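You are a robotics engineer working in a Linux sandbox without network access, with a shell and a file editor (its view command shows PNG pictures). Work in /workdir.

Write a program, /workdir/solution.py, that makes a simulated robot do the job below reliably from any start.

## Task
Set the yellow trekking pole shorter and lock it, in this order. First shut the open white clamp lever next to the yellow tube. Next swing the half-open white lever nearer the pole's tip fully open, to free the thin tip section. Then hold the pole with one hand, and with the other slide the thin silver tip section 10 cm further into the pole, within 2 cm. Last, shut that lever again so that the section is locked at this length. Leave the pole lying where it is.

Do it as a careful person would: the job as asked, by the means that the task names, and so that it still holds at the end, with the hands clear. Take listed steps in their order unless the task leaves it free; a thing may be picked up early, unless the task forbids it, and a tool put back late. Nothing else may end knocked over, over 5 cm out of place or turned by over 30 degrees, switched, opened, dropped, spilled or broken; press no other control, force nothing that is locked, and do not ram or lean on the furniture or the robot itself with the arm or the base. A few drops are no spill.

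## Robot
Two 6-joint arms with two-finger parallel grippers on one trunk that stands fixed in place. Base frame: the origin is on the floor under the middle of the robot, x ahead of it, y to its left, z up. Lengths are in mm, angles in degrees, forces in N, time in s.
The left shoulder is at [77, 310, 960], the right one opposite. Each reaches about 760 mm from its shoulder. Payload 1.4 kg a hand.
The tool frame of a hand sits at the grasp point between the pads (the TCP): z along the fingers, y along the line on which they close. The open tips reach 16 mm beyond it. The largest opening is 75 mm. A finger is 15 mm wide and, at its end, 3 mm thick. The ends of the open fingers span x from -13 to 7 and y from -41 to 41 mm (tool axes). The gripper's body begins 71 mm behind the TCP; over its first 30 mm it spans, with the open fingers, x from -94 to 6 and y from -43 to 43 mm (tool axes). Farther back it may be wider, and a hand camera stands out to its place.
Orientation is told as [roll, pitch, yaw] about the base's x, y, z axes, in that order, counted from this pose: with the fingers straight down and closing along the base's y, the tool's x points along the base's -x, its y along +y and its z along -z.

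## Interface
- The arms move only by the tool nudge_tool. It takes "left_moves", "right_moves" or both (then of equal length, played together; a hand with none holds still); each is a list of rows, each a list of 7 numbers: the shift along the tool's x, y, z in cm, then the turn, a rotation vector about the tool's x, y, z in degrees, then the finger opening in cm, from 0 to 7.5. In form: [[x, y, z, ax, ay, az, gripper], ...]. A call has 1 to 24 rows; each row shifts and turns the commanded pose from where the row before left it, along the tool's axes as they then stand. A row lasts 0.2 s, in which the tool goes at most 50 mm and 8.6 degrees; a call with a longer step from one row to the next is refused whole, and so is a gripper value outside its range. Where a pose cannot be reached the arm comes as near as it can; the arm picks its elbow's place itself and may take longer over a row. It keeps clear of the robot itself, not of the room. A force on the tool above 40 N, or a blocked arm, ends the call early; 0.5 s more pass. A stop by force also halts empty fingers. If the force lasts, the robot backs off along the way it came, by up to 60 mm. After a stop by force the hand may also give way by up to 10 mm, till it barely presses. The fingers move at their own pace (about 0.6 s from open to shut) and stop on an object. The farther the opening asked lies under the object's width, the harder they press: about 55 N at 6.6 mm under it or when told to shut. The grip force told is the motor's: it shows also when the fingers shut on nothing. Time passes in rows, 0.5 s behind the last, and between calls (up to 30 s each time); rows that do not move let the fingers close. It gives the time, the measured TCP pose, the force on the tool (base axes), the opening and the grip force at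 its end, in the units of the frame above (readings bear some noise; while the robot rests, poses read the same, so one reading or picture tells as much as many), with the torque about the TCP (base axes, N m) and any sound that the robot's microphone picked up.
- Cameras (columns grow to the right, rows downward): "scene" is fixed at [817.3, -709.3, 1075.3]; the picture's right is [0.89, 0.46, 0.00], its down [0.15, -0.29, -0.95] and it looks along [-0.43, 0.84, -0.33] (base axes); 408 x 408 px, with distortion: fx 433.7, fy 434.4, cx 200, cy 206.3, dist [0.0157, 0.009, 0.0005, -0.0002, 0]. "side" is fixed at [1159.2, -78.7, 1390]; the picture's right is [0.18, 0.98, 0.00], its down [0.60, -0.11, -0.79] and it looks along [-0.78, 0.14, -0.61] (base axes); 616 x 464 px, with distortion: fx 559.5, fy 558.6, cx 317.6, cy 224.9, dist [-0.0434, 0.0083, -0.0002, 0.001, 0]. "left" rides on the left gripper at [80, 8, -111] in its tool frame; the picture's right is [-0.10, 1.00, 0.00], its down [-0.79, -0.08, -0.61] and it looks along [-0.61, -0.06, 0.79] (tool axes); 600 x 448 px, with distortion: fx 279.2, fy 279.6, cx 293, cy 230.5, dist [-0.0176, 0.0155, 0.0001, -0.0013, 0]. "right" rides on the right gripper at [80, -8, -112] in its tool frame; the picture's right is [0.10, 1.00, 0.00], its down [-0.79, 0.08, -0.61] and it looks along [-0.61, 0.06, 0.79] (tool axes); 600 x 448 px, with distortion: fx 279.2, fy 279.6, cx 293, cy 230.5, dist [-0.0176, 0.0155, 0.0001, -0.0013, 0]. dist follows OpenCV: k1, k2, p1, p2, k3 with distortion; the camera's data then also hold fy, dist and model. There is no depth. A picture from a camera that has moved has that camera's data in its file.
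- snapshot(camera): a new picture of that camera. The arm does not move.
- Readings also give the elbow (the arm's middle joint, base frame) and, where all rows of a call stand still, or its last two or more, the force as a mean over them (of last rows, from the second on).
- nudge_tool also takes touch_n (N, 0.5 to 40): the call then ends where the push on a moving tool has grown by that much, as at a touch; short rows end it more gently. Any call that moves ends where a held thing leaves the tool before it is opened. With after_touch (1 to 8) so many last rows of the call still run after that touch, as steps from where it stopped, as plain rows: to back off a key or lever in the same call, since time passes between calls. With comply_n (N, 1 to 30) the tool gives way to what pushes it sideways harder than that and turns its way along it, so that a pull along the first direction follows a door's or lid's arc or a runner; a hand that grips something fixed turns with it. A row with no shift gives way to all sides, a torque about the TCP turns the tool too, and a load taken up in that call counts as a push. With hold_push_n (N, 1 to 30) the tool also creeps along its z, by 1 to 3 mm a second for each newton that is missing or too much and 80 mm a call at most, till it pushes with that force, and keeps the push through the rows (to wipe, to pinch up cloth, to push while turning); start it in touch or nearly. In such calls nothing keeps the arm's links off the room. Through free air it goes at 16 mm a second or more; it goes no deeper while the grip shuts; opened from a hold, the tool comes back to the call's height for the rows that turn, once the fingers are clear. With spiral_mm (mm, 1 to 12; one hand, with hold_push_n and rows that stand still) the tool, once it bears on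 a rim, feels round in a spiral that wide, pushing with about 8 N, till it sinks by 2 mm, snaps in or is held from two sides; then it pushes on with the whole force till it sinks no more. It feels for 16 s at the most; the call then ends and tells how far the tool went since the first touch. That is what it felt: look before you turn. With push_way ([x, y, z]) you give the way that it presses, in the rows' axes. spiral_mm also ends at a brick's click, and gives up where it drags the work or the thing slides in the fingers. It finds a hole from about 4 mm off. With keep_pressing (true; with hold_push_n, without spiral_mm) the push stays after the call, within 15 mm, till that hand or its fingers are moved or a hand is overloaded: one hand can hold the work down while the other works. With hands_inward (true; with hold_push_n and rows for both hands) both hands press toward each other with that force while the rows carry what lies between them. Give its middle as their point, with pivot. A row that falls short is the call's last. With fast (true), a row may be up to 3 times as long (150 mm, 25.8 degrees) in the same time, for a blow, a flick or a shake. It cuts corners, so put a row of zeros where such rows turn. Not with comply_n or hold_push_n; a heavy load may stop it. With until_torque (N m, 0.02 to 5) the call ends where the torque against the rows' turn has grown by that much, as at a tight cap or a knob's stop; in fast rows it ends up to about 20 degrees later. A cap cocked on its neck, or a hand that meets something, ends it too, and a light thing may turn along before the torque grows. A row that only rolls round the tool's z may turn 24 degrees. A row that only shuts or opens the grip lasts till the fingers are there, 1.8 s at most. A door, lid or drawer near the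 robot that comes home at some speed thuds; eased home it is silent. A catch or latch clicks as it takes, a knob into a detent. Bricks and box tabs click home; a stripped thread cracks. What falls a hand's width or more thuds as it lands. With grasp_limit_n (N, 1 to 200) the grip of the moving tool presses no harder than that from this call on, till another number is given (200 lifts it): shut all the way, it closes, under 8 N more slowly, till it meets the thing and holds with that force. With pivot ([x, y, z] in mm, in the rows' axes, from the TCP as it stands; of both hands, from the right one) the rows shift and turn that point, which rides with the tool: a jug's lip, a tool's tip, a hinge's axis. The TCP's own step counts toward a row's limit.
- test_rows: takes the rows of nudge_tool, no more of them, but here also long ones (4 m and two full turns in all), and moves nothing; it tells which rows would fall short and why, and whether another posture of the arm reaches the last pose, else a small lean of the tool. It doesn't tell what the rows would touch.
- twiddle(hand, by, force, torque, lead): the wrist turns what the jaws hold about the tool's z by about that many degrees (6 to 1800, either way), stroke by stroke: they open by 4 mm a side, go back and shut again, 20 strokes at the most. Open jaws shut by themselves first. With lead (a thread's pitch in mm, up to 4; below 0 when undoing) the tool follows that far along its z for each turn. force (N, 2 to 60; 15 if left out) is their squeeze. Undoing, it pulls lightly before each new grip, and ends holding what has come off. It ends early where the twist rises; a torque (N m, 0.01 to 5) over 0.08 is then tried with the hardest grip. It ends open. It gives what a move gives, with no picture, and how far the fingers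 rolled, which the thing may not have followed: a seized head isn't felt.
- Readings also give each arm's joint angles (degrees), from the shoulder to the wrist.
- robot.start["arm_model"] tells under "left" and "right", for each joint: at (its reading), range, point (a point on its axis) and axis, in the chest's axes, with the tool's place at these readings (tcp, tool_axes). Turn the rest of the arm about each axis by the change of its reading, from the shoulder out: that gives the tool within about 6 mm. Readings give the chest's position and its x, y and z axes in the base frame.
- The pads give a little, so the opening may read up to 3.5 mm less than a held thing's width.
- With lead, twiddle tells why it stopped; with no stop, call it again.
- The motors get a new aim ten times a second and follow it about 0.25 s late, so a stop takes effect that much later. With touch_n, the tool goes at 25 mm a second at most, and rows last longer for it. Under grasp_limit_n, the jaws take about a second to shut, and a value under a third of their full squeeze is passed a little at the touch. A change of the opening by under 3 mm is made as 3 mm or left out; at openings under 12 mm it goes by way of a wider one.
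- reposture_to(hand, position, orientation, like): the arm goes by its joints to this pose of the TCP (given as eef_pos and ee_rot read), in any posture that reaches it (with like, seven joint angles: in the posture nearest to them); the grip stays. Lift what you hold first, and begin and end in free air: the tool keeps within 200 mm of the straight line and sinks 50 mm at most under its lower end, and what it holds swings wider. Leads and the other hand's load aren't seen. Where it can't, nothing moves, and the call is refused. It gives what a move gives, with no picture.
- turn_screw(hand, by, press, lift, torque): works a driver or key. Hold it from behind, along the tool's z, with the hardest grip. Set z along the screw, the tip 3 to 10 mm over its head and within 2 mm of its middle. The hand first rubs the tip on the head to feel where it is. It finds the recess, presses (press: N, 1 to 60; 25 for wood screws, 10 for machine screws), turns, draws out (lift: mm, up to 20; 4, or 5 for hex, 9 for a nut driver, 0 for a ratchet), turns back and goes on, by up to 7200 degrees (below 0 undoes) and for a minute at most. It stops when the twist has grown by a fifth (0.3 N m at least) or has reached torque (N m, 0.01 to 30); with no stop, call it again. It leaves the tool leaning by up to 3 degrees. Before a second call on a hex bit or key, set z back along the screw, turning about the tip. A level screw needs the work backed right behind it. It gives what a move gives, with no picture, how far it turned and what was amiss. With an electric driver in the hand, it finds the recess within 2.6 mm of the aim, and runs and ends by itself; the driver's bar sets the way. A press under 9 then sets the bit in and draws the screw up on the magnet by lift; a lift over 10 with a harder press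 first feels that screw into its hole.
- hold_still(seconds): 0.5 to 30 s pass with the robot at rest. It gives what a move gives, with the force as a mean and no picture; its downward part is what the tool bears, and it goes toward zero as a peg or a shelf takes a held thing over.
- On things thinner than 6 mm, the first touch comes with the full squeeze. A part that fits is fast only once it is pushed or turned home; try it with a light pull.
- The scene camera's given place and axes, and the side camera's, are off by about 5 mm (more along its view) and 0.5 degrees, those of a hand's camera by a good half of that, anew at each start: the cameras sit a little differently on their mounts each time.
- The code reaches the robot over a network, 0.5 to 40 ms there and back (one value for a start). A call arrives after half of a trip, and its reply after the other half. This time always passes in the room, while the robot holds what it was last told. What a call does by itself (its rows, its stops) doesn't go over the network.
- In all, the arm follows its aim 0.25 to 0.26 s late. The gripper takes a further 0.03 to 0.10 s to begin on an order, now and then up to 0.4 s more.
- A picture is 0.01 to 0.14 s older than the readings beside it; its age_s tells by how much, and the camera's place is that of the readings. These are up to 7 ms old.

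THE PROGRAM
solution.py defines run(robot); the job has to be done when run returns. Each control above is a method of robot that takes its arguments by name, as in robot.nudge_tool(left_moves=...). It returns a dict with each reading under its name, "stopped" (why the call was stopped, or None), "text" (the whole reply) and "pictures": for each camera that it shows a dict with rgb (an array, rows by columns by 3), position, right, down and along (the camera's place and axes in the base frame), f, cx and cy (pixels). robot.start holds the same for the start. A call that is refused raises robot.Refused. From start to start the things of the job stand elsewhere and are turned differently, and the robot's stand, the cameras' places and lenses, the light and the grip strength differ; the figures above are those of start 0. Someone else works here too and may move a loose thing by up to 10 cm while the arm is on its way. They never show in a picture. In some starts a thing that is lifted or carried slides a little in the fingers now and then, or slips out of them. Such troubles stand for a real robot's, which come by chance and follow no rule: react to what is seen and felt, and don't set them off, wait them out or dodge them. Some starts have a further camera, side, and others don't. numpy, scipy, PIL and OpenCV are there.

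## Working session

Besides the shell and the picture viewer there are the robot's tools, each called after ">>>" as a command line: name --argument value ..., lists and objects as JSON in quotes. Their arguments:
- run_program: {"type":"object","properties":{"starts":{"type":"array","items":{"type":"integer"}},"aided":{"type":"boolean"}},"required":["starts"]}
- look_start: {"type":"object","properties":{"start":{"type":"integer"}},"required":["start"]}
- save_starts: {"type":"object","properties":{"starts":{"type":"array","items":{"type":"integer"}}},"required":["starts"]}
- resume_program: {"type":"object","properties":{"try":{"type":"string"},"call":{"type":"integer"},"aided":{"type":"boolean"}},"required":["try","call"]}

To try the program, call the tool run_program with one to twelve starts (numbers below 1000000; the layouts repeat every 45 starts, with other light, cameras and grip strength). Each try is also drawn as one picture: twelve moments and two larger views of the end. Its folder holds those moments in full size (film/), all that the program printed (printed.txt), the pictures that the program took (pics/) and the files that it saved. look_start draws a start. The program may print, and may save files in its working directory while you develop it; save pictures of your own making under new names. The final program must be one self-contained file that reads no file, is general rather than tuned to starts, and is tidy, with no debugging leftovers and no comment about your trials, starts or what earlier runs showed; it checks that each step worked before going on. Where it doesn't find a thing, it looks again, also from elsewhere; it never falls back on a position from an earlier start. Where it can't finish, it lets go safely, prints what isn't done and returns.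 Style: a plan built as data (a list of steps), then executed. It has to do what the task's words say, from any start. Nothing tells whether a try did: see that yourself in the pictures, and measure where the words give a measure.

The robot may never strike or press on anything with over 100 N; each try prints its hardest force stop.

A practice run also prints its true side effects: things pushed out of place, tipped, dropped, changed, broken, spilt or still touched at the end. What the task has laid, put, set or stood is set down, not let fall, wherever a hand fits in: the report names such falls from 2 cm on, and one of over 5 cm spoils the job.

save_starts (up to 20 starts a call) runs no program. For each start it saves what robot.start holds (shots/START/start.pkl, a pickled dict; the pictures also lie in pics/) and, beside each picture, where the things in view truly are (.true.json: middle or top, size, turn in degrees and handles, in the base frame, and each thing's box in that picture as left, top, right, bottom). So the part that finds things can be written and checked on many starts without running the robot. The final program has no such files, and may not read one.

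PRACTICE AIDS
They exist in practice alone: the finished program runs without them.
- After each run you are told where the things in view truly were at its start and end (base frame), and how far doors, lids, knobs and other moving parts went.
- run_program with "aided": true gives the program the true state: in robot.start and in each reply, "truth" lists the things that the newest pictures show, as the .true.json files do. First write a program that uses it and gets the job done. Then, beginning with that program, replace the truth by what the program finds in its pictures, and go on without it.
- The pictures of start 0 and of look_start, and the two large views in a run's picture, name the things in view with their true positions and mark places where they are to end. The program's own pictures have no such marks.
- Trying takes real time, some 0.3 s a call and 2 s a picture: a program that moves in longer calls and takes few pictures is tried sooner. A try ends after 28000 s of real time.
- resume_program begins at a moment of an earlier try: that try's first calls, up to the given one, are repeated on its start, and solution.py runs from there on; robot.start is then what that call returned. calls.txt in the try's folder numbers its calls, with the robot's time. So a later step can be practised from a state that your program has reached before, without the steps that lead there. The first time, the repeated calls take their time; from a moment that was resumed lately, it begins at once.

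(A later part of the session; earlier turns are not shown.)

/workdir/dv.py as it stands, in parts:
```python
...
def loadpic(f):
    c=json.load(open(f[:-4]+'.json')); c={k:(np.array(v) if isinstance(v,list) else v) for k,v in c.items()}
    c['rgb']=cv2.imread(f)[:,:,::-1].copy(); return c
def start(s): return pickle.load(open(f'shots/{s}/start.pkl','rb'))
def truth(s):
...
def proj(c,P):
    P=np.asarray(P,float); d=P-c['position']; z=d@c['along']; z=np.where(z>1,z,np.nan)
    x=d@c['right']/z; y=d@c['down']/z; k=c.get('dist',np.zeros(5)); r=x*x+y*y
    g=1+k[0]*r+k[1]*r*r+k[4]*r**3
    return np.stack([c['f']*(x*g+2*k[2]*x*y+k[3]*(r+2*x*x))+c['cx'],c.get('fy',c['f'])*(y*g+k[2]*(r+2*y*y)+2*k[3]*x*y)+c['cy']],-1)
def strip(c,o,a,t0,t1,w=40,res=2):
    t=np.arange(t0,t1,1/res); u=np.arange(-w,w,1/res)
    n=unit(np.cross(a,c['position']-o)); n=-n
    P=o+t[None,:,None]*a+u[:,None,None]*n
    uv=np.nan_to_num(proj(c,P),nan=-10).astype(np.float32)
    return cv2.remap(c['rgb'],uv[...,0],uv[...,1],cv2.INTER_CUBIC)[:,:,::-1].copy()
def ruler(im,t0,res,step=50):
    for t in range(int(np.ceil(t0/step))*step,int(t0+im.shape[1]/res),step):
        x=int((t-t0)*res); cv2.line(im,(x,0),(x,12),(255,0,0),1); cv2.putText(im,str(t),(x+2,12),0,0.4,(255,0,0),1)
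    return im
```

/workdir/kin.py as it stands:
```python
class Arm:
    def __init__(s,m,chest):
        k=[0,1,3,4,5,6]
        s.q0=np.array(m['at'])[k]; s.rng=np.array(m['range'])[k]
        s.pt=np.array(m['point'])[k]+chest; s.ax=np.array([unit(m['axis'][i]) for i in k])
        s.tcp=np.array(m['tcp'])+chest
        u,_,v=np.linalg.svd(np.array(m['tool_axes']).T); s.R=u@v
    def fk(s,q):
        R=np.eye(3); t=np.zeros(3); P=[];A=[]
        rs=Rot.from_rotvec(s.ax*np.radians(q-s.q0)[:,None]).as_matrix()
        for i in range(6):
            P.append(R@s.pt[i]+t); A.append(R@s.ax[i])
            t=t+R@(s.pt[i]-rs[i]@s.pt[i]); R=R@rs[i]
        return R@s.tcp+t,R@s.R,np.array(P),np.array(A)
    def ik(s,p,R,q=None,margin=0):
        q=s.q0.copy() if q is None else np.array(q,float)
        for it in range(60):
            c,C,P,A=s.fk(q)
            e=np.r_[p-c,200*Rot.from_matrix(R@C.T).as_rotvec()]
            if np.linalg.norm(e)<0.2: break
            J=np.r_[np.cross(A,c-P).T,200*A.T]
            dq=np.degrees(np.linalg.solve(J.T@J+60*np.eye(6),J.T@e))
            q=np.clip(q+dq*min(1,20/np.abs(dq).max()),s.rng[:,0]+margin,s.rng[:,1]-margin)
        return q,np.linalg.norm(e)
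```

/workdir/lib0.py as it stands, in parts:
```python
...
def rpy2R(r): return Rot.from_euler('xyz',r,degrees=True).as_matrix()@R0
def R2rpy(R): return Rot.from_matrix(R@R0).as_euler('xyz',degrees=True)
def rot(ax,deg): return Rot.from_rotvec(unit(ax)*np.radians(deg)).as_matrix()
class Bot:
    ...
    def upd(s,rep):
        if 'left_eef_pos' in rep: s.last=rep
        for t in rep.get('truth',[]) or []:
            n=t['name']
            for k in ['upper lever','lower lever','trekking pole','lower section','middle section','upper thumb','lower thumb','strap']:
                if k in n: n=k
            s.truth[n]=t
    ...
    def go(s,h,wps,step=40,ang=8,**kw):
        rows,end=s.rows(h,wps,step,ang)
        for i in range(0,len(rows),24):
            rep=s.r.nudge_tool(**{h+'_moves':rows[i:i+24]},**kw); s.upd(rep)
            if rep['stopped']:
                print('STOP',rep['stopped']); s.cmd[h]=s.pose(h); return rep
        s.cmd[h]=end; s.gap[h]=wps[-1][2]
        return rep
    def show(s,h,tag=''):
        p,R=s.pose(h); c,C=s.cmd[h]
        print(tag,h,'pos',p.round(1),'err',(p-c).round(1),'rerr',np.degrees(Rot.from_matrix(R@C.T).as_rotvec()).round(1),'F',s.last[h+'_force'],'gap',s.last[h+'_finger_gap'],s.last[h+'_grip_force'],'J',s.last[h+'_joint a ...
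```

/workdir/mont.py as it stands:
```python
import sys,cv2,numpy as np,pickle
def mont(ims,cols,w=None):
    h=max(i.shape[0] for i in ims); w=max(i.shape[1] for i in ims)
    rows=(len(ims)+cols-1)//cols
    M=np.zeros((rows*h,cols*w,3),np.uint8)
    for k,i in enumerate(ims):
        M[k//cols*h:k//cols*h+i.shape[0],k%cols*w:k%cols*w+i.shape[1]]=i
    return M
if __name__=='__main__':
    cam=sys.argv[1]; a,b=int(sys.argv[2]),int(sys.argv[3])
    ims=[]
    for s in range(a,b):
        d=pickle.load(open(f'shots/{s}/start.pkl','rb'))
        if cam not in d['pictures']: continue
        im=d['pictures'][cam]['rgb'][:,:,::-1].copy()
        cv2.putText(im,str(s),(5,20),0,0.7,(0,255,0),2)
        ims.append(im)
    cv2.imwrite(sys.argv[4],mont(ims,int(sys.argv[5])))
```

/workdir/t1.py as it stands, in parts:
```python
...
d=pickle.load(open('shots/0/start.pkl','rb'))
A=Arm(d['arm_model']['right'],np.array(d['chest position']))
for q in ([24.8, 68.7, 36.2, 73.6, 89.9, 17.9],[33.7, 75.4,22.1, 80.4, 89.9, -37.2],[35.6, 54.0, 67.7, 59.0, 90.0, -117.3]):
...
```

>>> run_program --starts '[10]' --aided true

```text
start 10: the program ran to its end; ended at 31 s after 39 calls; force stops 0; side effects: pole is still touched; picture: runs/009_start10/film.png
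truly, at the start (base frame, mm): pole eight upper lever middle [373.0, 9.0, 742.0], turned to 110.0 degrees (shut 0.0, open 110.0); pole eight lower lever middle [346.0, -136.0, 742.0], turned to 60.0 degrees (shut 0.0, open 110.0); number eight trekking pole middle [443.0, 227.0, 729.0], turned -103.0 degrees; pole eight lower section middle [350.0, -176.0, 721.0], slid to 200.0 (shut 0.0, open 330.0); wrist strap middle [493.0, 430.0, 727.0]; pole eight upper thumb nut middle [376.0, 8.0, 712.0], turned to 360.0 degrees (shut 0.0, open 540.0); pole eight middle section middle [399.0, 34.0, 722.0], slid to 100.0 (shut 0.0, open 340.0); wrist strap middle [582.0, -360.0, 724.0]; spares drawer middle [412.0, -325.0, 593.0], slid to 0.0 (shut 0.0, open 300.0); wrist strap middle [637.0, -204.0, 715.0]
truly, at the end (base frame, mm): pole eight upper lever middle [386.0, 5.0, 735.0], turned to -0.0 degrees (shut 0.0, open 110.0); pole eight lower lever middle [346.0, -136.0, 741.0], turned to 60.0 degrees (shut 0.0, open 110.0); number eight trekking pole middle [444.0, 226.0, 729.0], turned -104.0 degrees; pole eight lower section middle [351.0, -177.0, 721.0], slid to 200.0 (shut 0.0, open 330.0); pole eight middle section middle [401.0, 33.0, 722.0], slid to 99.9 (shut 0.0, open 340.0); pole eight upper thumb nut middle [378.0, 8.0, 711.0], turned to 360.0 degrees (shut 0.0, open 540.0); pole eight lower thumb nut middle [344.0, -135.0, 711.0], turned to 360.1 degrees (shut 0.0, open 540.0); wrist strap middle [496.0, 430.0, 726.0]; wrist strap middle [643.0, 21.0, 715.0]; wrist strap middle [664.0, -62.0, 716.0]; wrist strap middle [676.0, -136.0, 716.0]; wrist strap middle [637.0, -204.0, 715.0]; wrist strap middle [731.0, -18.0, 730.0]; wrist strap middle [736.0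, -95.0, 730.0]; wrist strap middle [582.0, -360.0, 724.0]; wrist strap middle [674.0, -295.0, 716.0]
truly, parts that move: pole eight upper lever turns from 0 (shut) to 110 (open) degrees: 110 at the start, -0 to 110 on the way, -0 at the end; pole eight lower lever turns from 0 (shut) to 110 (open) degrees: 60 at the start, 60 to 60 on the way, 60 at the end; pole eight lower section slides from 0 (shut) to 330 (open) mm: 200 at the start, 200 to 200 on the way, 200 at the end; pole eight upper thumb nut turns from 0 (shut) to 540 (open) degrees: 360 at the start, 360 to 360 on the way, 360 at the end; pole eight middle section slides from 0 (shut) to 340 (open) mm: 100 at the start, 99.9 to 100 on the way, 99.9 at the end; spares drawer slides from 0 (shut) to 300 (open) mm: 0 at the start, 0 to 0 on the way, 0 at the end; tool drawer slides from 0 (shut) to 300 (open) mm: 0 at the start, 0 to 0 on the way, 0 at the end; pole eight lower thumb nut turns from 0 (shut) to 540 (open) degrees: 360 at the start, 360 to 360.1 on the way, 360.1 at the end
 left pos [446.2 238.6 806.2] err [-1.9  1.   4.2] rerr [-0.   0.3 -0. ] F [-5.8, 1.3, 0.9] gap 40.0 0.0 J [2.7, 37.0, 0.0, 96.4, 46.9, 90.0, 79.3]
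 left pos [450.2 237.3 730.2] err [ 2.1 -0.3  6.2] rerr [-0.1 -0.7 -0.1] F [-1.7, 2.2, 2.9] gap 40.0 0.1 J [2.9, 46.7, 0.0, 99.6, 33.1, 90.0, 79.3]
 left pos [448.5 237.3 729.1] err [ 0.4 -0.3  5.1] rerr [-0.  -0.6 -0.7] F [1.4, 1.5, 2.1] gap 17.6 51.4 J [2.8, 46.7, 0.0, 99.9, 32.8, 90.0, 78.8]
 left pos [448.8 238.2 728.1] err [ 0.7  0.6 26.1] rerr [-0.3 -0.3 -1. ] F [-6.2, 1.2, 15.3] gap 17.6 50.7 J [2.6, 47.2, 0.0, 99.3, 33.2, 89.7, 78.3]
hover tip [  0.3 -49.6 105.4] F [ 7.8 -4.9 -0.8] lever 110.0 piv [ -0. -16.  12.] 100.0 []
(-50, 33) tip [ 11.6 -49.5  40.7] F [-0.7 -0.1  0.9] lever 110.0 piv [  0. -17.  12.] 99.9 []
(-25, 33) tip [ 12.4 -29.1  37.6] F [ 3.3 -4.3  2.3] lever 101.3 piv [  0. -17.  12.] 99.9 []
(-10, 33) tip [ 12.6 -12.1  36.1] F [ 4.6 -5.2  1.4] lever 63.7 piv [  0. -17.  12.] 99.9 []
(0, 28) tip [12.3 -2.5 32.9] F [ 4.2 -4.6  1.2] lever 45.5 piv [  0. -17.  12.] 99.9 []
(2, 20) tip [11.9 -0.2 30. ] F [ 7.1 -6.5  2.6] lever 39.1 piv [  0. -17.  12.] 99.9 []
(2, 10) tip [11.8  2.  26. ] F [ 1.7 -1.8  4.9] lever 30.1 piv [  0. -17.  12.] 99.9 []
(2, 0) tip [11.2  3.6 22.4] F [ 3.7 -2.   7.5] lever 20.5 piv [  0. -17.  12.] 99.9 []
(2, -10) tip [10.9  4.5 18.9] F [ 4.6 -3.  10.5] lever 10.4 piv [  0. -17.  12.] 99.9 []
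(2, -20) tip [ 9.2  5.6 15.5] F [ 0.2  0.8 10.7] lever -0.0 piv [  0. -17.  12.] 99.9 []
(2, -30) tip [ 8.9  5.5 14.9] F [ 7.  -5.  17.5] lever -0.0 piv [  0. -17.  12.] 99.9 []
(2, -45) tip [ 8.9  5.8 14.4] F [ 8.2 -3.3 22.6] lever -0.0 piv [  0. -17.  12.] 99.9 []
(2, -60) tip [ 9.   5.9 14. ] F [ 6.7 -3.1 27.3] lever -0.0 piv [  0. -17.  12.] 99.9 []
(2, 10) tip [ 9.3  6.2 16.8] F [-4.3  3.6  2.9] lever -0.0 piv [  0. -17.  12.] 99.9 []
(2, 60) tip [16.6 -1.5 51.6] F [ 0.9 -0.4 -2.9] lever -0.0 piv [  0. -17.  12.] 99.9 []
 left pos [449.8 237.  727.9] err [ 1.7 -0.6 25.9] rerr [-0.6 -0.5 -1.3] F [-4.6, 1.8, 13.4] gap 17.6 51.1 J [2.6, 47.3, 0.0, 99.1, 33.1, 89.4, 77.9]
```

```bash
mkdir -p /workdir/src; cd /workdir; cat > src/a_base.py <<'E'
"""Shorten the yellow trekking pole by 10 cm and lock it again.

One hand holds the pole down by its yellow tube while the other works the levers and the
tip section. Lengths are in mm, angles in degrees and forces in N.
"""
import itertools
from dataclasses import dataclass, field, replace

import cv2
import numpy as np
from scipy.spatial.transform import Rotation

UP = np.array([0.0, 0.0, 1.0])


class Failure(Exception):
    """A step could not be done."""


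def unit(v):
    v = np.asarray(v, float)
    return v / np.linalg.norm(v, axis=-1, keepdims=True)


def turn(rotvec):
    """Rotation matrix (or matrices) of a rotation vector in degrees."""
    return Rotation.from_rotvec(np.array(rotvec, float), degrees=True).as_matrix()


def rotvec(matrix):
    return Rotation.from_matrix(matrix).as_rotvec(degrees=True)


def tool_axes(roll_pitch_yaw):
    """The tool's axes, as columns, from an orientation as the robot tells it."""
    return Rotation.from_euler("xyz", roll_pitch_yaw, degrees=True).as_matrix() @ np.diag([-1.0, 1.0, -1.0])

E
cat > src/b_pole.py <<'E'

# ---------------------------------------------------------------- the pole
# Pole coordinates: t runs along the axis from the upper lever towards the tip, s sideways
# (the way the levers shut) and h upwards.

YELLOW, GREY, BLACK, DARK = range(4)        # the channels of View.features
YELLOW_TUBE = (-278.0, -72.0)
UPPER_LEVER, LOWER_LEVER = 0.0, 147.0
CLAMP_MOUTH = 160.0                         # where the tip section leaves the lower clamp
FIXED_PARTS = [                             # look, from t, to t, radius there and there
    (BLACK, -330, -278, 12.0, 12.0),
    (YELLOW, -278, -82, 9.0, 9.0),
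    (BLACK, -62, -27, 9.0, 9.0),
    (BLACK, -27, -10, 10.5, 13.0),
    (GREY, 13, 123, 8.0, 8.0),
    (BLACK, 123, 137, 9.5, 12.0),
]
RINGS = [                                   # channel, t, its side, radius before and after, clear run
    (YELLOW, -278.0, 1, 12.0, 9.0, 30),
    (YELLOW, -72.0, -1, 9.0, 9.0, 30),
    (DARK, 13.0, -1, 13.0, 8.0, 20),
    (DARK, 123.0, 1, 8.0, 9.0, 14),
    (DARK, CLAMP_MOUTH, -1, 12.0, 7.0, 20),
]


@dataclass(frozen=True)
class Pole:
    origin: np.ndarray
    axis: np.ndarray
    silver: float = 60.0                    # length of the tip section's bare tube

    @property
    def frame(self):
        side = unit(np.cross(UP, self.axis))
        return np.column_stack([self.axis, side, np.cross(self.axis, side)])

    def at(self, t, s=0.0, h=0.0):
        return self.origin + self.frame @ np.array([t, s, h], float)

    def moved(self, motion, centre):
        """The pole turned by motion[:3] about the centre and shifted by motion[3:]."""
        spin = turn(motion[:3])
        return replace(self, origin=centre + spin @ (self.origin - centre) + motion[3:], axis=spin @ self.axis)

    def edges(self, eye, spacing=6.0):
        """Points on the outlines and colour borders that are seen from the eye."""
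        to_eye = eye - self.origin
        eye_t = to_eye @ self.axis
        front = unit(to_eye - eye_t * self.axis)
        across = np.cross(self.axis, front)
        rows = []
        for channel, t0, t1, r0, r1 in FIXED_PARTS + [(GREY, CLAMP_MOUTH, CLAMP_MOUTH + self.silver, 7.0, 7.0)]:
            for t in np.arange(t0 + spacing / 2, t1, spacing):
                r = np.interp(t, (t0, t1), (r0, r1))
                for sign in (-1, 1):
                    rows.append([*(t * self.axis + sign * r * across), *(-sign * across), channel, r, 1])
        for channel, t, side, before, after, run in RINGS:
            r = before if eye_t < t else after
            if (eye_t < t) == (before > after):
                r = max(before, after)
            for angle in np.linspace(-0.7, 0.7, 7):
                radial = np.cos(angle) * front + np.sin(angle) * across
                radial = radial * r if r == min(before, after) else (
                    np.sin(angle) * min(before, after) * across
                    + np.sqrt(r * r - (np.sin(angle) * min(before, after)) ** 2) * front)
                rows.append([*(t * self.axis + radial), *(side * self.axis), channel, run, 3])
        rows = np.array(rows)
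        return Edges(self.origin + rows[:, :3], rows[:, 3:6], rows[:, 6].astype(int), rows[:, 7], rows[:, 8])


@dataclass
class Edges:
    points: np.ndarray
    inward: np.ndarray                      # towards the side where the channel is high
    channel: np.ndarray
    depth: np.ndarray                       # how far both sides keep their look
    weight: np.ndarray

E
cat > src/c_view.py <<'E'

# ---------------------------------------------------------------- pictures

class View:
    """A picture with its camera model and the colour features that tell the pole's parts."""

    def __init__(self, picture):
        self.eye = np.array(picture["position"], float)
        u, _, vt = np.linalg.svd(np.array([picture[k] for k in ("right", "down", "along")], float))
        self.axes = u @ vt
        self.focal = np.array([picture["f"], picture.get("fy", picture["f"])])
        self.centre = np.array([picture["cx"], picture["cy"]])
        self.dist = np.array(picture.get("dist", np.zeros(5)), float)
        r, g, b = cv2.split(cv2.GaussianBlur(picture["rgb"].astype(np.float32), (0, 0), 0.7))
        yellow = np.clip((np.minimum(r, g) - b - np.abs(r - g)) / (r + g + b + 40), 0, None) / 0.16
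        grey = np.clip((b - r) / (r + b + 20), -0.4, 0.05) / 0.2
        dark = -np.log((r + g + b) / 3 + 12)
        self.features = np.stack([yellow, grey, 0.6 * dark + 0.4 * grey, dark / 0.7])
        self.clear = np.ones(r.shape, np.uint8)

    def project(self, points):
        local = (points - self.eye) @ self.axes.T
        depth = np.maximum(local[..., 2], 1.0)
        x, y = np.clip(local[..., 0] / depth, -2, 2), np.clip(local[..., 1] / depth, -2, 2)
        k1, k2, p1, p2, k3 = self.dist
        rr = x * x + y * y
        capped = np.minimum(rr, 2.5)
        gain = 1 + capped * (k1 + capped * (k2 + capped * k3))
        bent = np.stack([x * gain + 2 * p1 * x * y + p2 * (rr + 2 * x * x),
                         y * gain + p1 * (rr + 2 * y * y) + 2 * p2 * x * y], -1)
        return bent * self.focal + self.centre

    def rays(self, pixels):
        matrix = np.array([[self.focal[0], 0, self.centre[0]], [0, self.focal[1], self.centre[1]], [0, 0, 1]])
        flat = cv2.undistortPoints(np.array(pixels, float).reshape(-1, 1, 2), matrix, self.dist)[:, 0]
        return unit(np.column_stack([flat, np.ones(len(flat))]) @ self.axes)

    def hide(self, points, margin):
        """Leave out the part of the picture that a convex body covers."""
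        hull = cv2.convexHull(np.round(self.project(points)).astype(np.int32))
        cv2.fillConvexPoly(self.clear, hull, 0)
        cv2.polylines(self.clear, [hull], True, 0, 2 * margin + 1)

    def sample(self, channel, pixels):
        """Interpolated feature values; NaN where the picture does not show them."""
        rows, columns = self.clear.shape
        x, y = pixels[..., 0], pixels[..., 1]
        inside = (x >= 0) & (x < columns - 1) & (y >= 0) & (y < rows - 1)
        i, j = np.clip(y, 0, rows - 2).astype(int), np.clip(x, 0, columns - 2).astype(int)
        u, v, f = x - j, y - i, self.features
        value = ((f[channel, i, j] * (1 - u) + f[channel, i, j + 1] * u) * (1 - v)
                 + (f[channel, i + 1, j] * (1 - u) + f[channel, i + 1, j + 1] * u) * v)
        return np.where(inside & (self.clear[i, j] > 0), value, np.nan)

    def contrast(self, channel, inner, outer):
        """How much more of the channel lies at the inner points than at the outer, up to 1."""
        return np.clip(self.sample(channel, self.project(inner)) - self.sample(channel, self.project(outer)), -0.5, 1)

    def edge_offsets(self, edges, reach):
        """Seek each edge across itself: its pixel, the way sought, how far it lay and how strong it was."""
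        pixels = self.project(edges.points)
        across = self.project(edges.points + 0.5 * edges.inward) - pixels
        along = self.project(edges.points + 0.5 * np.cross(edges.inward, unit(edges.points - self.eye))) - pixels
        way = unit(across + 1e-9)
        steps = np.arange(-reach - 1.5, reach + 1.6, 0.5)
        profile = self.sample(edges.channel[:, None], pixels[:, None] + steps[:, None] * way[:, None])
        rise = profile[:, 4:] - profile[:, :-4]
        seen = np.isfinite(rise).all(1)
        rise, steps = np.nan_to_num(rise), steps[2:-2]
        best = 1 + np.argmax(rise[:, 1:-1] * np.exp(-0.5 * (steps[1:-1] / reach) ** 2), 1)
        low, peak, high = (rise[np.arange(len(best)), best + k] for k in (-1, 0, 1))
        offset = steps[best] + 0.5 * np.clip(0.5 * (low - high) / np.minimum(low - 2 * peak + high, -1e-6), -1, 1)
        return pixels, way, offset, np.where(seen, np.clip(peak / 0.35, 0, 1), np.nan)


def search_pole(view, pole, centre, mean, covariance, samples=1200):
    """The motion of the pole, drawn from a normal prior, under which it best matches the picture."""
    rng = np.random.default_rng(0)
    edges = pole.moved(mean, centre).edges(view.eye, 12.0)
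    rest = (edges.points - centre - mean[3:]) @ turn(mean[:3])
    information = np.linalg.inv(covariance)
    elite = mean[None]
    motions = rng.multivariate_normal(mean, 1.5 * covariance, samples)
    for width in (0.9, 0.9, 0.7, 0.5, 0.35, 0.25):
        motions = np.vstack([elite, motions])
        points = centre + rest @ turn(motions[:, :3]).transpose(0, 2, 1) + motions[:, None, 3:]
        step = edges.inward * (width * edges.depth)[:, None]
        match = np.nan_to_num(view.contrast(edges.channel, points + step, points - step)) @ edges.weight
        match -= 0.5 * np.einsum("ni,ij,nj->n", motions - mean, information, motions - mean)
        elite = motions[np.argsort(-match)[:20]]
        spread = 0.5 * np.cov(elite.T) + 0.002 * covariance
        motions = elite[rng.integers(0, 10, samples // 3)] + rng.multivariate_normal(np.zeros(6), spread, samples // 3)
    return elite[0]


def refine_pole(view, pole, centre, mean, covariance, motion):
    """Fit the pole's edges to the picture's. Gives the motion, its covariance and the share of edges found."""
    prior = np.linalg.inv(covariance)
    for reach in (5, 4, 3, 2.5, 2, 2):
        edges = pole.moved(motion, centre).edges(view.eye)
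        pixels, way, offset, strength = view.edge_offsets(edges, reach)
        arms = edges.points - centre - motion[3:]
        nudges = [np.cross(np.radians(e), arms) for e in np.eye(3)] + list(np.eye(3))
        jacobian = np.column_stack([((view.project(edges.points + 0.1 * n) - pixels) * way).sum(1) / 0.1 for n in nudges])
        step = np.zeros(6)
        for _ in range(4):
            miss = offset - jacobian @ step
            weight = np.nan_to_num(strength) * edges.weight * 0.25 / (1 + (miss / (0.4 * reach)) ** 2) ** 2
            information = prior + jacobian.T @ (weight[:, None] * jacobian)
            step = np.linalg.solve(information, jacobian.T @ (weight * offset) + prior @ (mean - motion))
        motion = motion + step
    found = np.nan_to_num(strength) * (np.abs(miss) < 1.5)
    return motion, np.linalg.inv(information), found.sum() / max(np.isfinite(strength).sum(), 40), found.sum()


def pole_guesses(view):
    """Level poles that would explain the long yellow patches of a picture."""
    length = YELLOW_TUBE[1] - YELLOW_TUBE[0]
    for level in (0.75, 1.1):
        count, labels, stats, _ = cv2.connectedComponentsWithStats((view.features[YELLOW] * view.clear > level).astype(np.uint8))
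        for label in [k for k in 1 + np.argsort(-stats[1:, cv2.CC_STAT_AREA])[:8] if stats[k, cv2.CC_STAT_AREA] > 40]:
            pixels = np.argwhere(labels == label)[:, ::-1].astype(float)
            middle = pixels.mean(0)
            _, spread, ways = np.linalg.svd(pixels - middle, full_matrices=False)
            if spread[0] < 2 * spread[1]:
                continue
            run = np.percentile((pixels - middle) @ ways[0], (1, 99))
            rays = view.rays(middle + run[:, None] * ways[0])
            if rays[:, 2].max() > -0.05:
                continue
            drops = rays / -rays[:, 2:]
            for share, order in itertools.product((1.0, 0.85, 0.7, 0.55, 0.4), (1, -1)):
                grip_end, clamp_end = view.eye + drops[::order] * share * length / np.linalg.norm(drops[1] - drops[0])
                axis = unit(clamp_end - grip_end)
                for origin in (grip_end - YELLOW_TUBE[0] * axis, clamp_end - YELLOW_TUBE[1] * axis):
                    if 500 < origin[2] < 900 and np.hypot(*origin[:2]) < 1000:
                        yield Pole(origin, axis)


def find_pole(view, level_error=0.7):
    """The best-matching pole in a picture with the share and number of its edges found, or None."""
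    def rough_match(pole):
        edges = pole.edges(view.eye, 12.0)
        step = edges.inward * 0.9 * edges.depth[:, None]
        return np.nan_to_num(view.contrast(edges.channel, edges.points + step, edges.points - step)) @ edges.weight

    fits = []
    for guess in sorted(pole_guesses(view), key=rough_match, reverse=True)[:4]:
        centre = guess.at(-170)
        sight = centre - view.eye
        covariance = np.diag([level_error ** 2, level_error ** 2, 9.0, 16, 16, 16])
        covariance[3:, 3:] += 0.07 ** 2 * np.outer(sight, sight) + 64 * np.outer(guess.axis, guess.axis)
        motion = search_pole(view, guess, centre, np.zeros(6), covariance, 600)
        motion, _, share, count = refine_pole(view, guess, centre, np.zeros(6), covariance, motion)
        pole = guess.moved(motion, centre)
        fits.append((rough_match(pole), share, count, pole))
    return max(fits, key=lambda fit: fit[0], default=None)

E
cat > t3.py <<'E'
import sys,time
from dv import *
for f in ('a_base','b_pole','c_view'): exec(open(f'src/{f}.py').read())
ims=[]
for s in range(int(sys.argv[1]),int(sys.argv[2])):
    d=start(s); o,a=truth(s); T=Pole(o,a); out=f'{s:2d}'
    for cam in ('scene','side'):
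        if cam not in d['pictures']: continue
        t=time.time(); v=View(d['pictures'][cam]); r=find_pole(v)
        if r is None: out+=f' | {cam} none'; continue
        m,sh,n,p=r
        out+=f' | {cam} m={m:5.1f} sh={sh:.2f} e={np.round((p.origin-o)@T.frame).astype(int)} a={np.round(np.degrees(p.axis@T.frame[:,1:]),1)} {time.time()-t:.1f}s'
    print(out)
E
python3 t3.py 0 45
```

```text
 0 | scene m=160.1 sh=0.89 e=[ 7 -3  9] a=[0.1 0.1] 0.4s | side m=174.0 sh=0.87 e=[1 5 7] a=[0.2 0.1] 0.4s
 1 | scene m=155.5 sh=0.81 e=[ 1 23 -3] a=[1.2 0.1] 0.4s | side m=162.3 sh=0.92 e=[4 9 3] a=[0.2 0.2] 0.4s
 2 | scene m=152.5 sh=0.84 e=[ 53 -23  30] a=[-0.   0.3] 0.4s | side m=137.9 sh=0.58 e=[-365   68  -50] a=[ 1.4 -0.4] 0.3s
 3 | scene m=114.2 sh=0.80 e=[  3 -10  13] a=[-0.6  0.7] 0.3s | side m=116.6 sh=0.88 e=[-10  -9  12] a=[-0.6  0.9] 0.3s
 4 | scene m=114.5 sh=0.66 e=[-439   85  -62] a=[ 2.1 -0.6] 0.4s | side m=171.0 sh=0.67 e=[  5   8 -19] a=[-0.3  0.2] 0.4s
 5 | scene m=119.7 sh=0.84 e=[-1  3 21] a=[-0.2  0.4] 0.4s | side m=123.1 sh=0.68 e=[-379   67  -55] a=[ 3.1 -0.2] 0.3s
 6 | scene m=137.0 sh=0.88 e=[  4 -13  -3] a=[0.3 1. ] 0.4s | side m=132.1 sh=0.73 e=[-10   4  -1] a=[-0.4  1.1] 0.3s
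 7 | scene m=112.6 sh=0.84 e=[11 -7 14] a=[ 1.3 -0. ] 0.4s | side m=142.5 sh=0.58 e=[-360   71  -92] a=[ 0.6 -0.3] 0.4s
 8 | scene m=127.9 sh=0.70 e=[-358   51  -34] a=[ 0.8 -0.1] 0.4s | side m=124.6 sh=0.94 e=[ 4 -1  4] a=[ 0.2 -0.1] 0.4s
 9 | scene m=136.7 sh=0.57 e=[ 6 17 -4] a=[1.9 0.5] 0.3s | side m=141.9 sh=0.62 e=[-347   84  -75] a=[ 0.7 -0.2] 0.4s
10 | scene m=167.2 sh=0.91 e=[  6 -14  -1] a=[-0.1  0.5] 0.4s | side m=176.1 sh=0.95 e=[ 1  5 13] a=[-0.3  0.2] 0.4s
11 | scene m=176.1 sh=0.82 e=[ 5  3 -4] a=[ 0.4 -0.1] 0.4s | side m=178.1 sh=0.95 e=[ 0 -2 -2] a=[-0.3  0.1] 0.4s
12 | scene m=151.2 sh=0.80 e=[ 43 -32  24] a=[ 0.7 -0.1] 0.4s | side m=175.1 sh=0.80 e=[4 4 3] a=[-0.6  0.1] 0.4s
13 | scene m=169.0 sh=0.86 e=[29 27  9] a=[0.8 0.4] 0.4s | side m=132.6 sh=0.58 e=[-385   66  -64] a=[ 1.2 -0.3] 0.4s
14 | scene m=159.6 sh=0.94 e=[-4 -3  8] a=[0.1 0.3] 0.4s | side m=171.7 sh=0.88 e=[2 7 6] a=[ 0.1 -0.2] 0.4s
15 | scene m=175.5 sh=0.76 e=[9 5 9] a=[-0.4  0.1] 0.4s | side m=174.2 sh=0.96 e=[3 4 0] a=[0.  0.1] 0.4s
16 | scene m=137.2 sh=0.92 e=[1 3 5] a=[0.8 0.2] 0.4s | side m=130.1 sh=0.93 e=[-5 -9  7] a=[0.7 0.3] 0.4s
17 | scene m=132.8 sh=0.72 e=[-14  -1   5] a=[1.1 0.7] 0.3s | side m=165.2 sh=0.87 e=[-3  2  1] a=[0.2 0.3] 0.3s
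18 | scene m=174.7 sh=0.86 e=[1 6 4] a=[-0.1 -0.2] 0.4s | side m=176.4 sh=0.95 e=[-9 -3  2] a=[-0.4  0.2] 0.4s
19 | scene m=175.4 sh=0.83 e=[ 5 13 -6] a=[-0.6 -0.1] 0.4s | side m=178.4 sh=0.93 e=[4 3 7] a=[-0.1  0. ] 0.4s
20 | scene m=157.8 sh=0.85 e=[ 39 -20  27] a=[0.2 0.1] 0.4s | side m=144.7 sh=0.80 e=[ -4  33 -36] a=[0.  0.1] 0.4s
21 | scene m=173.7 sh=0.72 e=[5 4 8] a=[ 0.4 -0.1] 0.4s | side m=161.0 sh=0.93 e=[ 5 -8  0] a=[-0.   0.4] 0.4s
22 | scene m=118.8 sh=0.60 e=[-395   79  -49] a=[ 3.9 -0.1] 0.4s | side m=112.9 sh=0.69 e=[ 46 -27  62] a=[0.4 0.4] 0.4s
23 | scene m=125.9 sh=0.70 e=[-371   41  -19] a=[ 0.8 -0.4] 0.4s | side m=164.4 sh=0.86 e=[-5 -1 -4] a=[0.2 0.3] 0.4s
24 | scene m=146.7 sh=0.82 e=[ 68 -67  39] a=[-1.7  0.5] 0.3s | side m=154.9 sh=0.92 e=[-1  1  2] a=[ 0.1 -0.1] 0.3s
25 | scene m=138.2 sh=0.76 e=[ 1 -6  5] a=[-1.9  0.6] 0.4s | side m=150.0 sh=0.69 e=[3 3 4] a=[0.1 0.5] 0.4s
26 | scene m=162.0 sh=0.75 e=[-1  0 10] a=[-0.   0.2] 0.3s | side m=140.3 sh=0.84 e=[-2  2  7] a=[0.2 0.2] 0.3s
27 | scene m=118.9 sh=0.65 e=[ 1  0 -6] a=[1.8 0.3] 0.4s | side m=132.0 sh=0.88 e=[ 1 -2  1] a=[0.5 0.2] 0.4s
28 | scene m=131.8 sh=0.77 e=[-4  5  9] a=[-0.5  0.6] 0.4s | side m=164.6 sh=0.86 e=[-8 -6  3] a=[-0.4  0.2] 0.4s
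29 | scene m=151.7 sh=0.83 e=[-6 -4  8] a=[-0.7  0.4] 0.5s | side m=132.9 sh=0.92 e=[-7 -7 10] a=[-0.1  0.4] 0.4s
30 | scene m=173.8 sh=0.78 e=[2 2 2] a=[-0.4 -0.1] 0.4s | side m=175.2 sh=0.94 e=[ 3  0 -4] a=[0.1 0.2] 0.4s
31 | scene m=175.9 sh=0.87 e=[8 9 1] a=[-0.4  0.1] 0.4s | side m=146.8 sh=0.93 e=[ 3 -1 -1] a=[-0.   0.3] 0.4s
32 | scene m=143.9 sh=0.83 e=[ -5  30 -15] a=[0.4 0.1] 0.4s | side m=167.1 sh=0.89 e=[-3  1 -5] a=[0.1 0.3] 0.4s
33 | scene m=151.9 sh=0.88 e=[6 0 9] a=[-0.4 -0.2] 0.4s | side m=137.1 sh=0.60 e=[-387   81  -70] a=[ 1.2 -0.2] 0.3s
34 | scene m=121.5 sh=0.62 e=[-364   63  -26] a=[ 1.3 -0.3] 0.4s | side m=170.0 sh=0.91 e=[-7  5  5] a=[0.2 0.1] 0.4s
35 | scene m=158.3 sh=0.80 e=[-6  9 -6] a=[0.5 0.1] 0.4s | side m=135.7 sh=0.90 e=[-3 -2 -5] a=[-0.1  0.2] 0.3s
36 | scene m=130.6 sh=0.67 e=[-376   18  -20] a=[-0.3 -0.7] 0.3s | side m=146.2 sh=0.89 e=[-1  4  1] a=[0.1 0.2] 0.3s
37 | scene m=174.8 sh=0.92 e=[-10   1   1] a=[0.2 0.1] 0.3s | side m=138.6 sh=0.91 e=[-4  3  2] a=[0.1 0.2] 0.3s
38 | scene m=130.5 sh=0.89 e=[  1  -8 -14] a=[-0.3  0.5] 0.3s | side m=144.8 sh=0.80 e=[9 1 7] a=[-0.2  0.4] 0.3s
39 | scene m=149.8 sh=0.64 e=[ 38 -28  20] a=[-0.3  0.7] 0.3s | side m=126.9 sh=0.56 e=[-381   37  -60] a=[ 1.  -0.5] 0.3s
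40 | scene m=161.7 sh=0.77 e=[ 1 -3 -3] a=[0.4 0.2] 0.3s | side m=168.5 sh=0.94 e=[ 8 12 18] a=[-0.1  0.1] 0.3s
41 | scene m=165.7 sh=0.78 e=[-3 -3  1] a=[-0.4  0. ] 0.3s | side m=168.5 sh=0.84 e=[-1 -7  1] a=[-0.1  0.2] 0.3s
42 | scene m=141.6 sh=0.72 e=[ 46 -38  33] a=[-1.6  0.7] 0.4s | side m=141.7 sh=0.60 e=[-349   75  -70] a=[ 1.2 -0.1] 0.4s
43 | scene m=157.7 sh=0.87 e=[-3 -1  0] a=[1.  0.9] 0.4s | side m=135.0 sh=0.81 e=[ 3 -2  0] a=[0.1 0.9] 0.4s
44 | scene m=149.0 sh=0.79 e=[23 -3  9] a=[-0.7  0.1] 0.4s | side m=145.6 sh=0.95 e=[ 5 -2  9] a=[0.2 0.1] 0.4s
```

```bash
cd /workdir; cat > t4.py <<'E'
import sys,time
from dv import *
for f in ('a_base','b_pole','c_view'): exec(open(f'src/{f}.py').read())
ims=[]
for s,f in [(0,'runs/005_start0/pics/002_right.png'),(0,'runs/005_start0/pics/004_right.png'),(0,'runs/005_start0/pics/007_right.png'),(0,'runs/005_start0/pics/013_right.png'),(10,sorted(glob.glob('runs/007_start10/pics/*right.png'))[1]),(10,'shots/10/pics/000_right.png')]:
    o,a=truth(s); T=Pole(o,a,200); c=loadpic(f); v=View(c)
    centre=v.eye+v.axes[2]*137
    cov=np.diag([9,9,9,49,49,49.])
    m=search_pole(v,T,centre,np.zeros(6),cov)
    m,C,sh,n=refine_pole(v,T,centre,np.zeros(6),cov,m)
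    print(f,m.round(1),np.sqrt(np.diag(C)).round(1),sh,n)
    P=T.moved(m,centre)
    im=ruler(strip(c,P.origin,P.axis,-110,280,20,5),-110,5,10)
    for r in (-13,-8,8,13):
        im[int((20+r)*5),::10]=(0,0,255)
    ims.append(im)
cv2.imwrite('v/a.png',mont(ims,1))
E
python3 t4.py
```

```text
runs/005_start0/pics/002_right.png [ 2.7 -5.3 -0.  16.9 10.1  2.8] [0.8 2.4 0.4 3.9 0.8 2.7] 0.6752161771224543 108.70980451671514
runs/005_start0/pics/004_right.png [  1.9  -2.    0.1  10.2 -11.9  -1.7] [0.6 2.4 0.2 3.6 0.7 3.8] 0.41161946531856425 89.733043439447
runs/005_start0/pics/007_right.png [-0.5 -1.  -1.1  3.7  0.5 -0.4] [1.4 2.5 0.3 3.5 1.1 4.8] 0.28701939390085845 57.97791756797341
runs/005_start0/pics/013_right.png [ 0.1  1.  -1.3  0.3 13.6 -7.4] [0.5 2.4 0.1 3.3 0.6 1.5] 0.7053090716829569 111.43883332590718
runs/007_start10/pics/002_right.png [ 0.1  1.8 -4.  -5.3 -5.1 -6.3] [0.6 1.9 0.1 4.3 1.6 1.8] 0.8356702784540619 171.3124070830827
shots/10/pics/000_right.png [ 1.6  3.  -4.3 -5.4 -0.2 -5.5] [0.5 1.3 0.1 5.8 2.1 3.9] 0.8820338112693635 210.8060808933779
```

View /workdir/v/a.png

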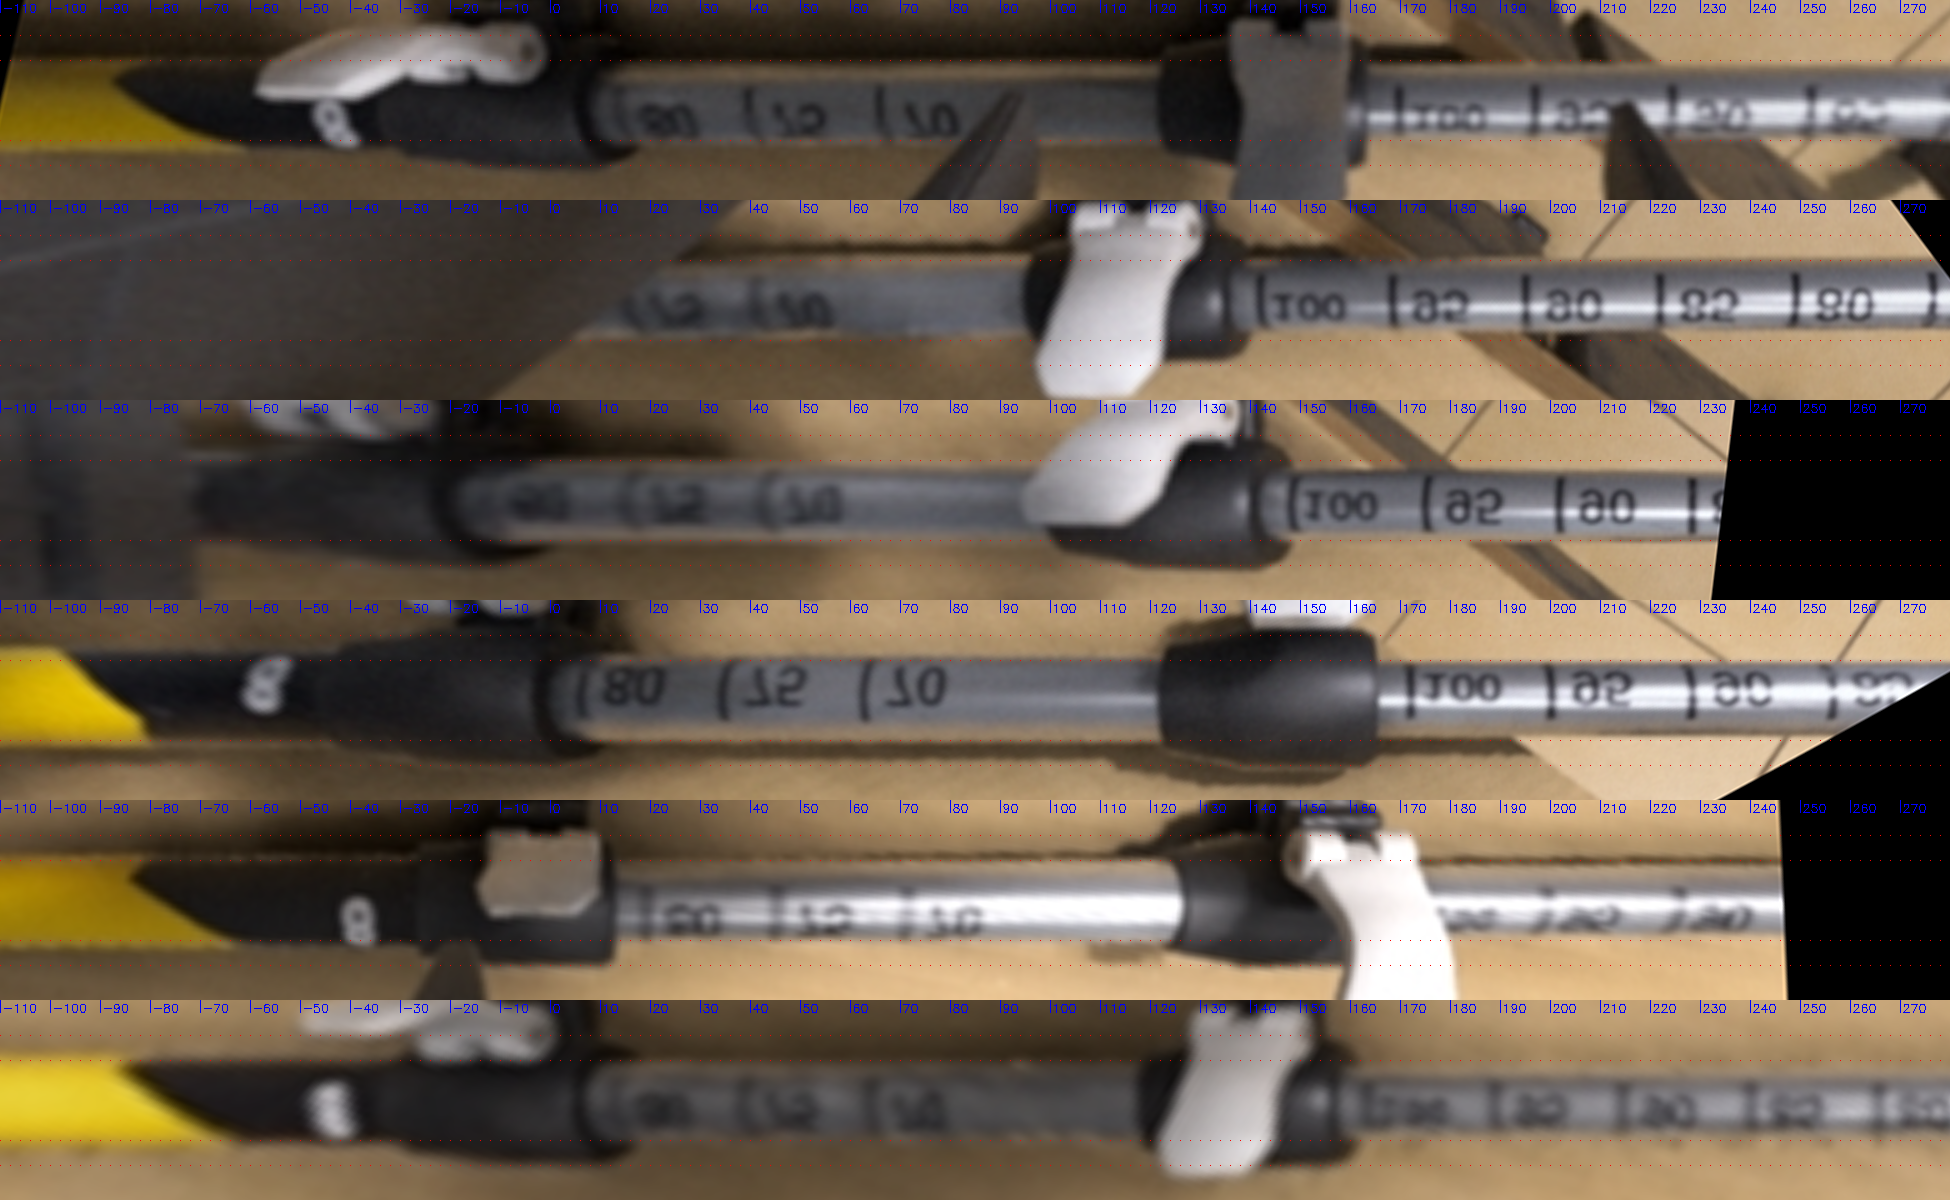

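```bash
cd /workdir; cat > t5.py <<'E'
from dv import *
D=[];O=[]
for s in range(45):
    th={}
    for f in glob.glob(f'shots/{s}/pics/*.true.json'):
        for t in json.load(open(f))['things']:
            for k in ['upper lever','lower lever','trekking pole','lower section','middle section','upper thumb','lower thumb']:
                if k in t['name']: th[k]=t
    o,a=truth(s); sd=unit(np.cross(Z,a)); F=np.c_[a,sd,np.cross(a,sd)]
    if 'middle section' not in th: continue
    O.append([(np.array(x)-o)@F for x in (th['upper lever']['pivot'],th['lower lever']['pivot'],th['upper lever']['handles'][0],th['lower lever']['handles'][0],th['lower section']['handles'][0],th['lower section']['centre'],th['middle section']['handles'][0],th['middle section']['centre'],th['trekking pole']['centre'],th['upper lever']['centre'],th['lower lever']['centre'])])
print(np.mean(O,0).round(2))
E
python3 t5.py
cat > e5.py <<'E'
def plan_pose(A,p,yaw,q0=None):
    base=A.pt[0]; rad=unit([*(p-base)[:2],0])
    for tilt in range(0,50,5):
        R=rot(np.cross(rad,Z),tilt)@rpy2R([0,0,yaw])
        q,e=A.ik(p,R,q0)
        if e<0.5 and q[2]>45 and abs(q[5])<112 and q[3]<84: return R,q,tilt
    return None,None,None
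def run(robot):
    b=Bot(robot); chest=np.array(robot.start['chest position'])
    A={h:Arm(robot.start['arm_model'][h],chest) for h in('left','right')}
    U=np.array(b.truth['upper lever']['pivot']); L=np.array(b.truth['lower lever']['pivot'])
    a=unit(L-U); s=unit(np.cross(Z,a)); o=U+17*s-12*Z
    w,hd=('left','right') if a[1]>0 else ('right','left')
    y0=np.degrees(np.arctan(s[1]/s[0])); log=[]
    def visit(h,t,yaws,hs,gap,tag):
        for hh in hs:
            p=o+t*a+Z*hh
            for y in yaws:
                R,q,tilt=plan_pose(A[h],o+t*a+Z*hs[0],y0+y)
                if R is not None: break
            else: print('no pose',h,t); return
            if hh==hs[0]:
                J=lambda q:[float(x) for x in (q[0],q[1],0,*q[2:])]
                try: b.upd(robot.reposture_to(hand=h,position=[float(x) for x in p+Z*40],orientation=[float(x) for x in R2rpy(R)],like=J(q)))
                except robot.Refused as e: print('refused',e); return
                b.cmd[h]=(p+Z*40,R)
            rep=b.go(h,[(p,R,gap)],step=20); b.show(h,f'{tag} tilt {tilt} y {y}')
            if 'reach' in rep['text']: print([l for l in rep['text'].split('\n') if 'reach' in l])
            pic=robot.snapshot(camera=h)['pictures'][h]
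            log.append(dict(h=h,tag=tag,t=t,hh=hh,pic=pic,rep={k:v for k,v in b.last.items() if k not in('pictures','truth','text')},cmd=b.cmd[h]))
        b.go(h,[(p+Z*90,R,gap)])
    sg=1 if hd=='left' else -1
    visit(hd,-230,(-90*sg,90*sg),(120,45),7.5,'hold')
    p,R=b.cmd[hd]; b.go(hd,[(p+Z*60-a*60,R,7.5)])
    visit(w,0,(0,),(140,75),0.6,'upper')
    visit(w,147,(0,),(140,75),0.6,'lower')
    visit(w,300,(90*sg,-90*sg),(120,45),7.5,'slide')
    pickle.dump(log,open('log.pkl','wb'))
E
cat lib0.py kin.py e5.py > solution.py
```

```text
[[-1.0000e-02 -1.7410e+01  1.1720e+01]
 [ 1.4701e+02 -1.7190e+01  1.2280e+01]
 [ 4.0000e-01 -2.6880e+01  4.1530e+01]
 [ 1.4734e+02 -4.5000e-01  3.8330e+01]
 [ 3.9593e+02 -1.1000e-01 -2.8000e-01]
 [ 1.8591e+02 -3.5000e-01 -4.8000e-01]
 [ 1.2899e+02 -4.8000e-01 -7.6000e-01]
 [-3.0010e+01 -1.0900e+00 -6.8000e-01]
 [-2.1726e+02 -8.9900e+00  5.4900e+00]
 [ 5.5000e-01 -2.1100e+01  1.9700e+01]
 [ 1.4751e+02 -1.3520e+01  2.0280e+01]]
```

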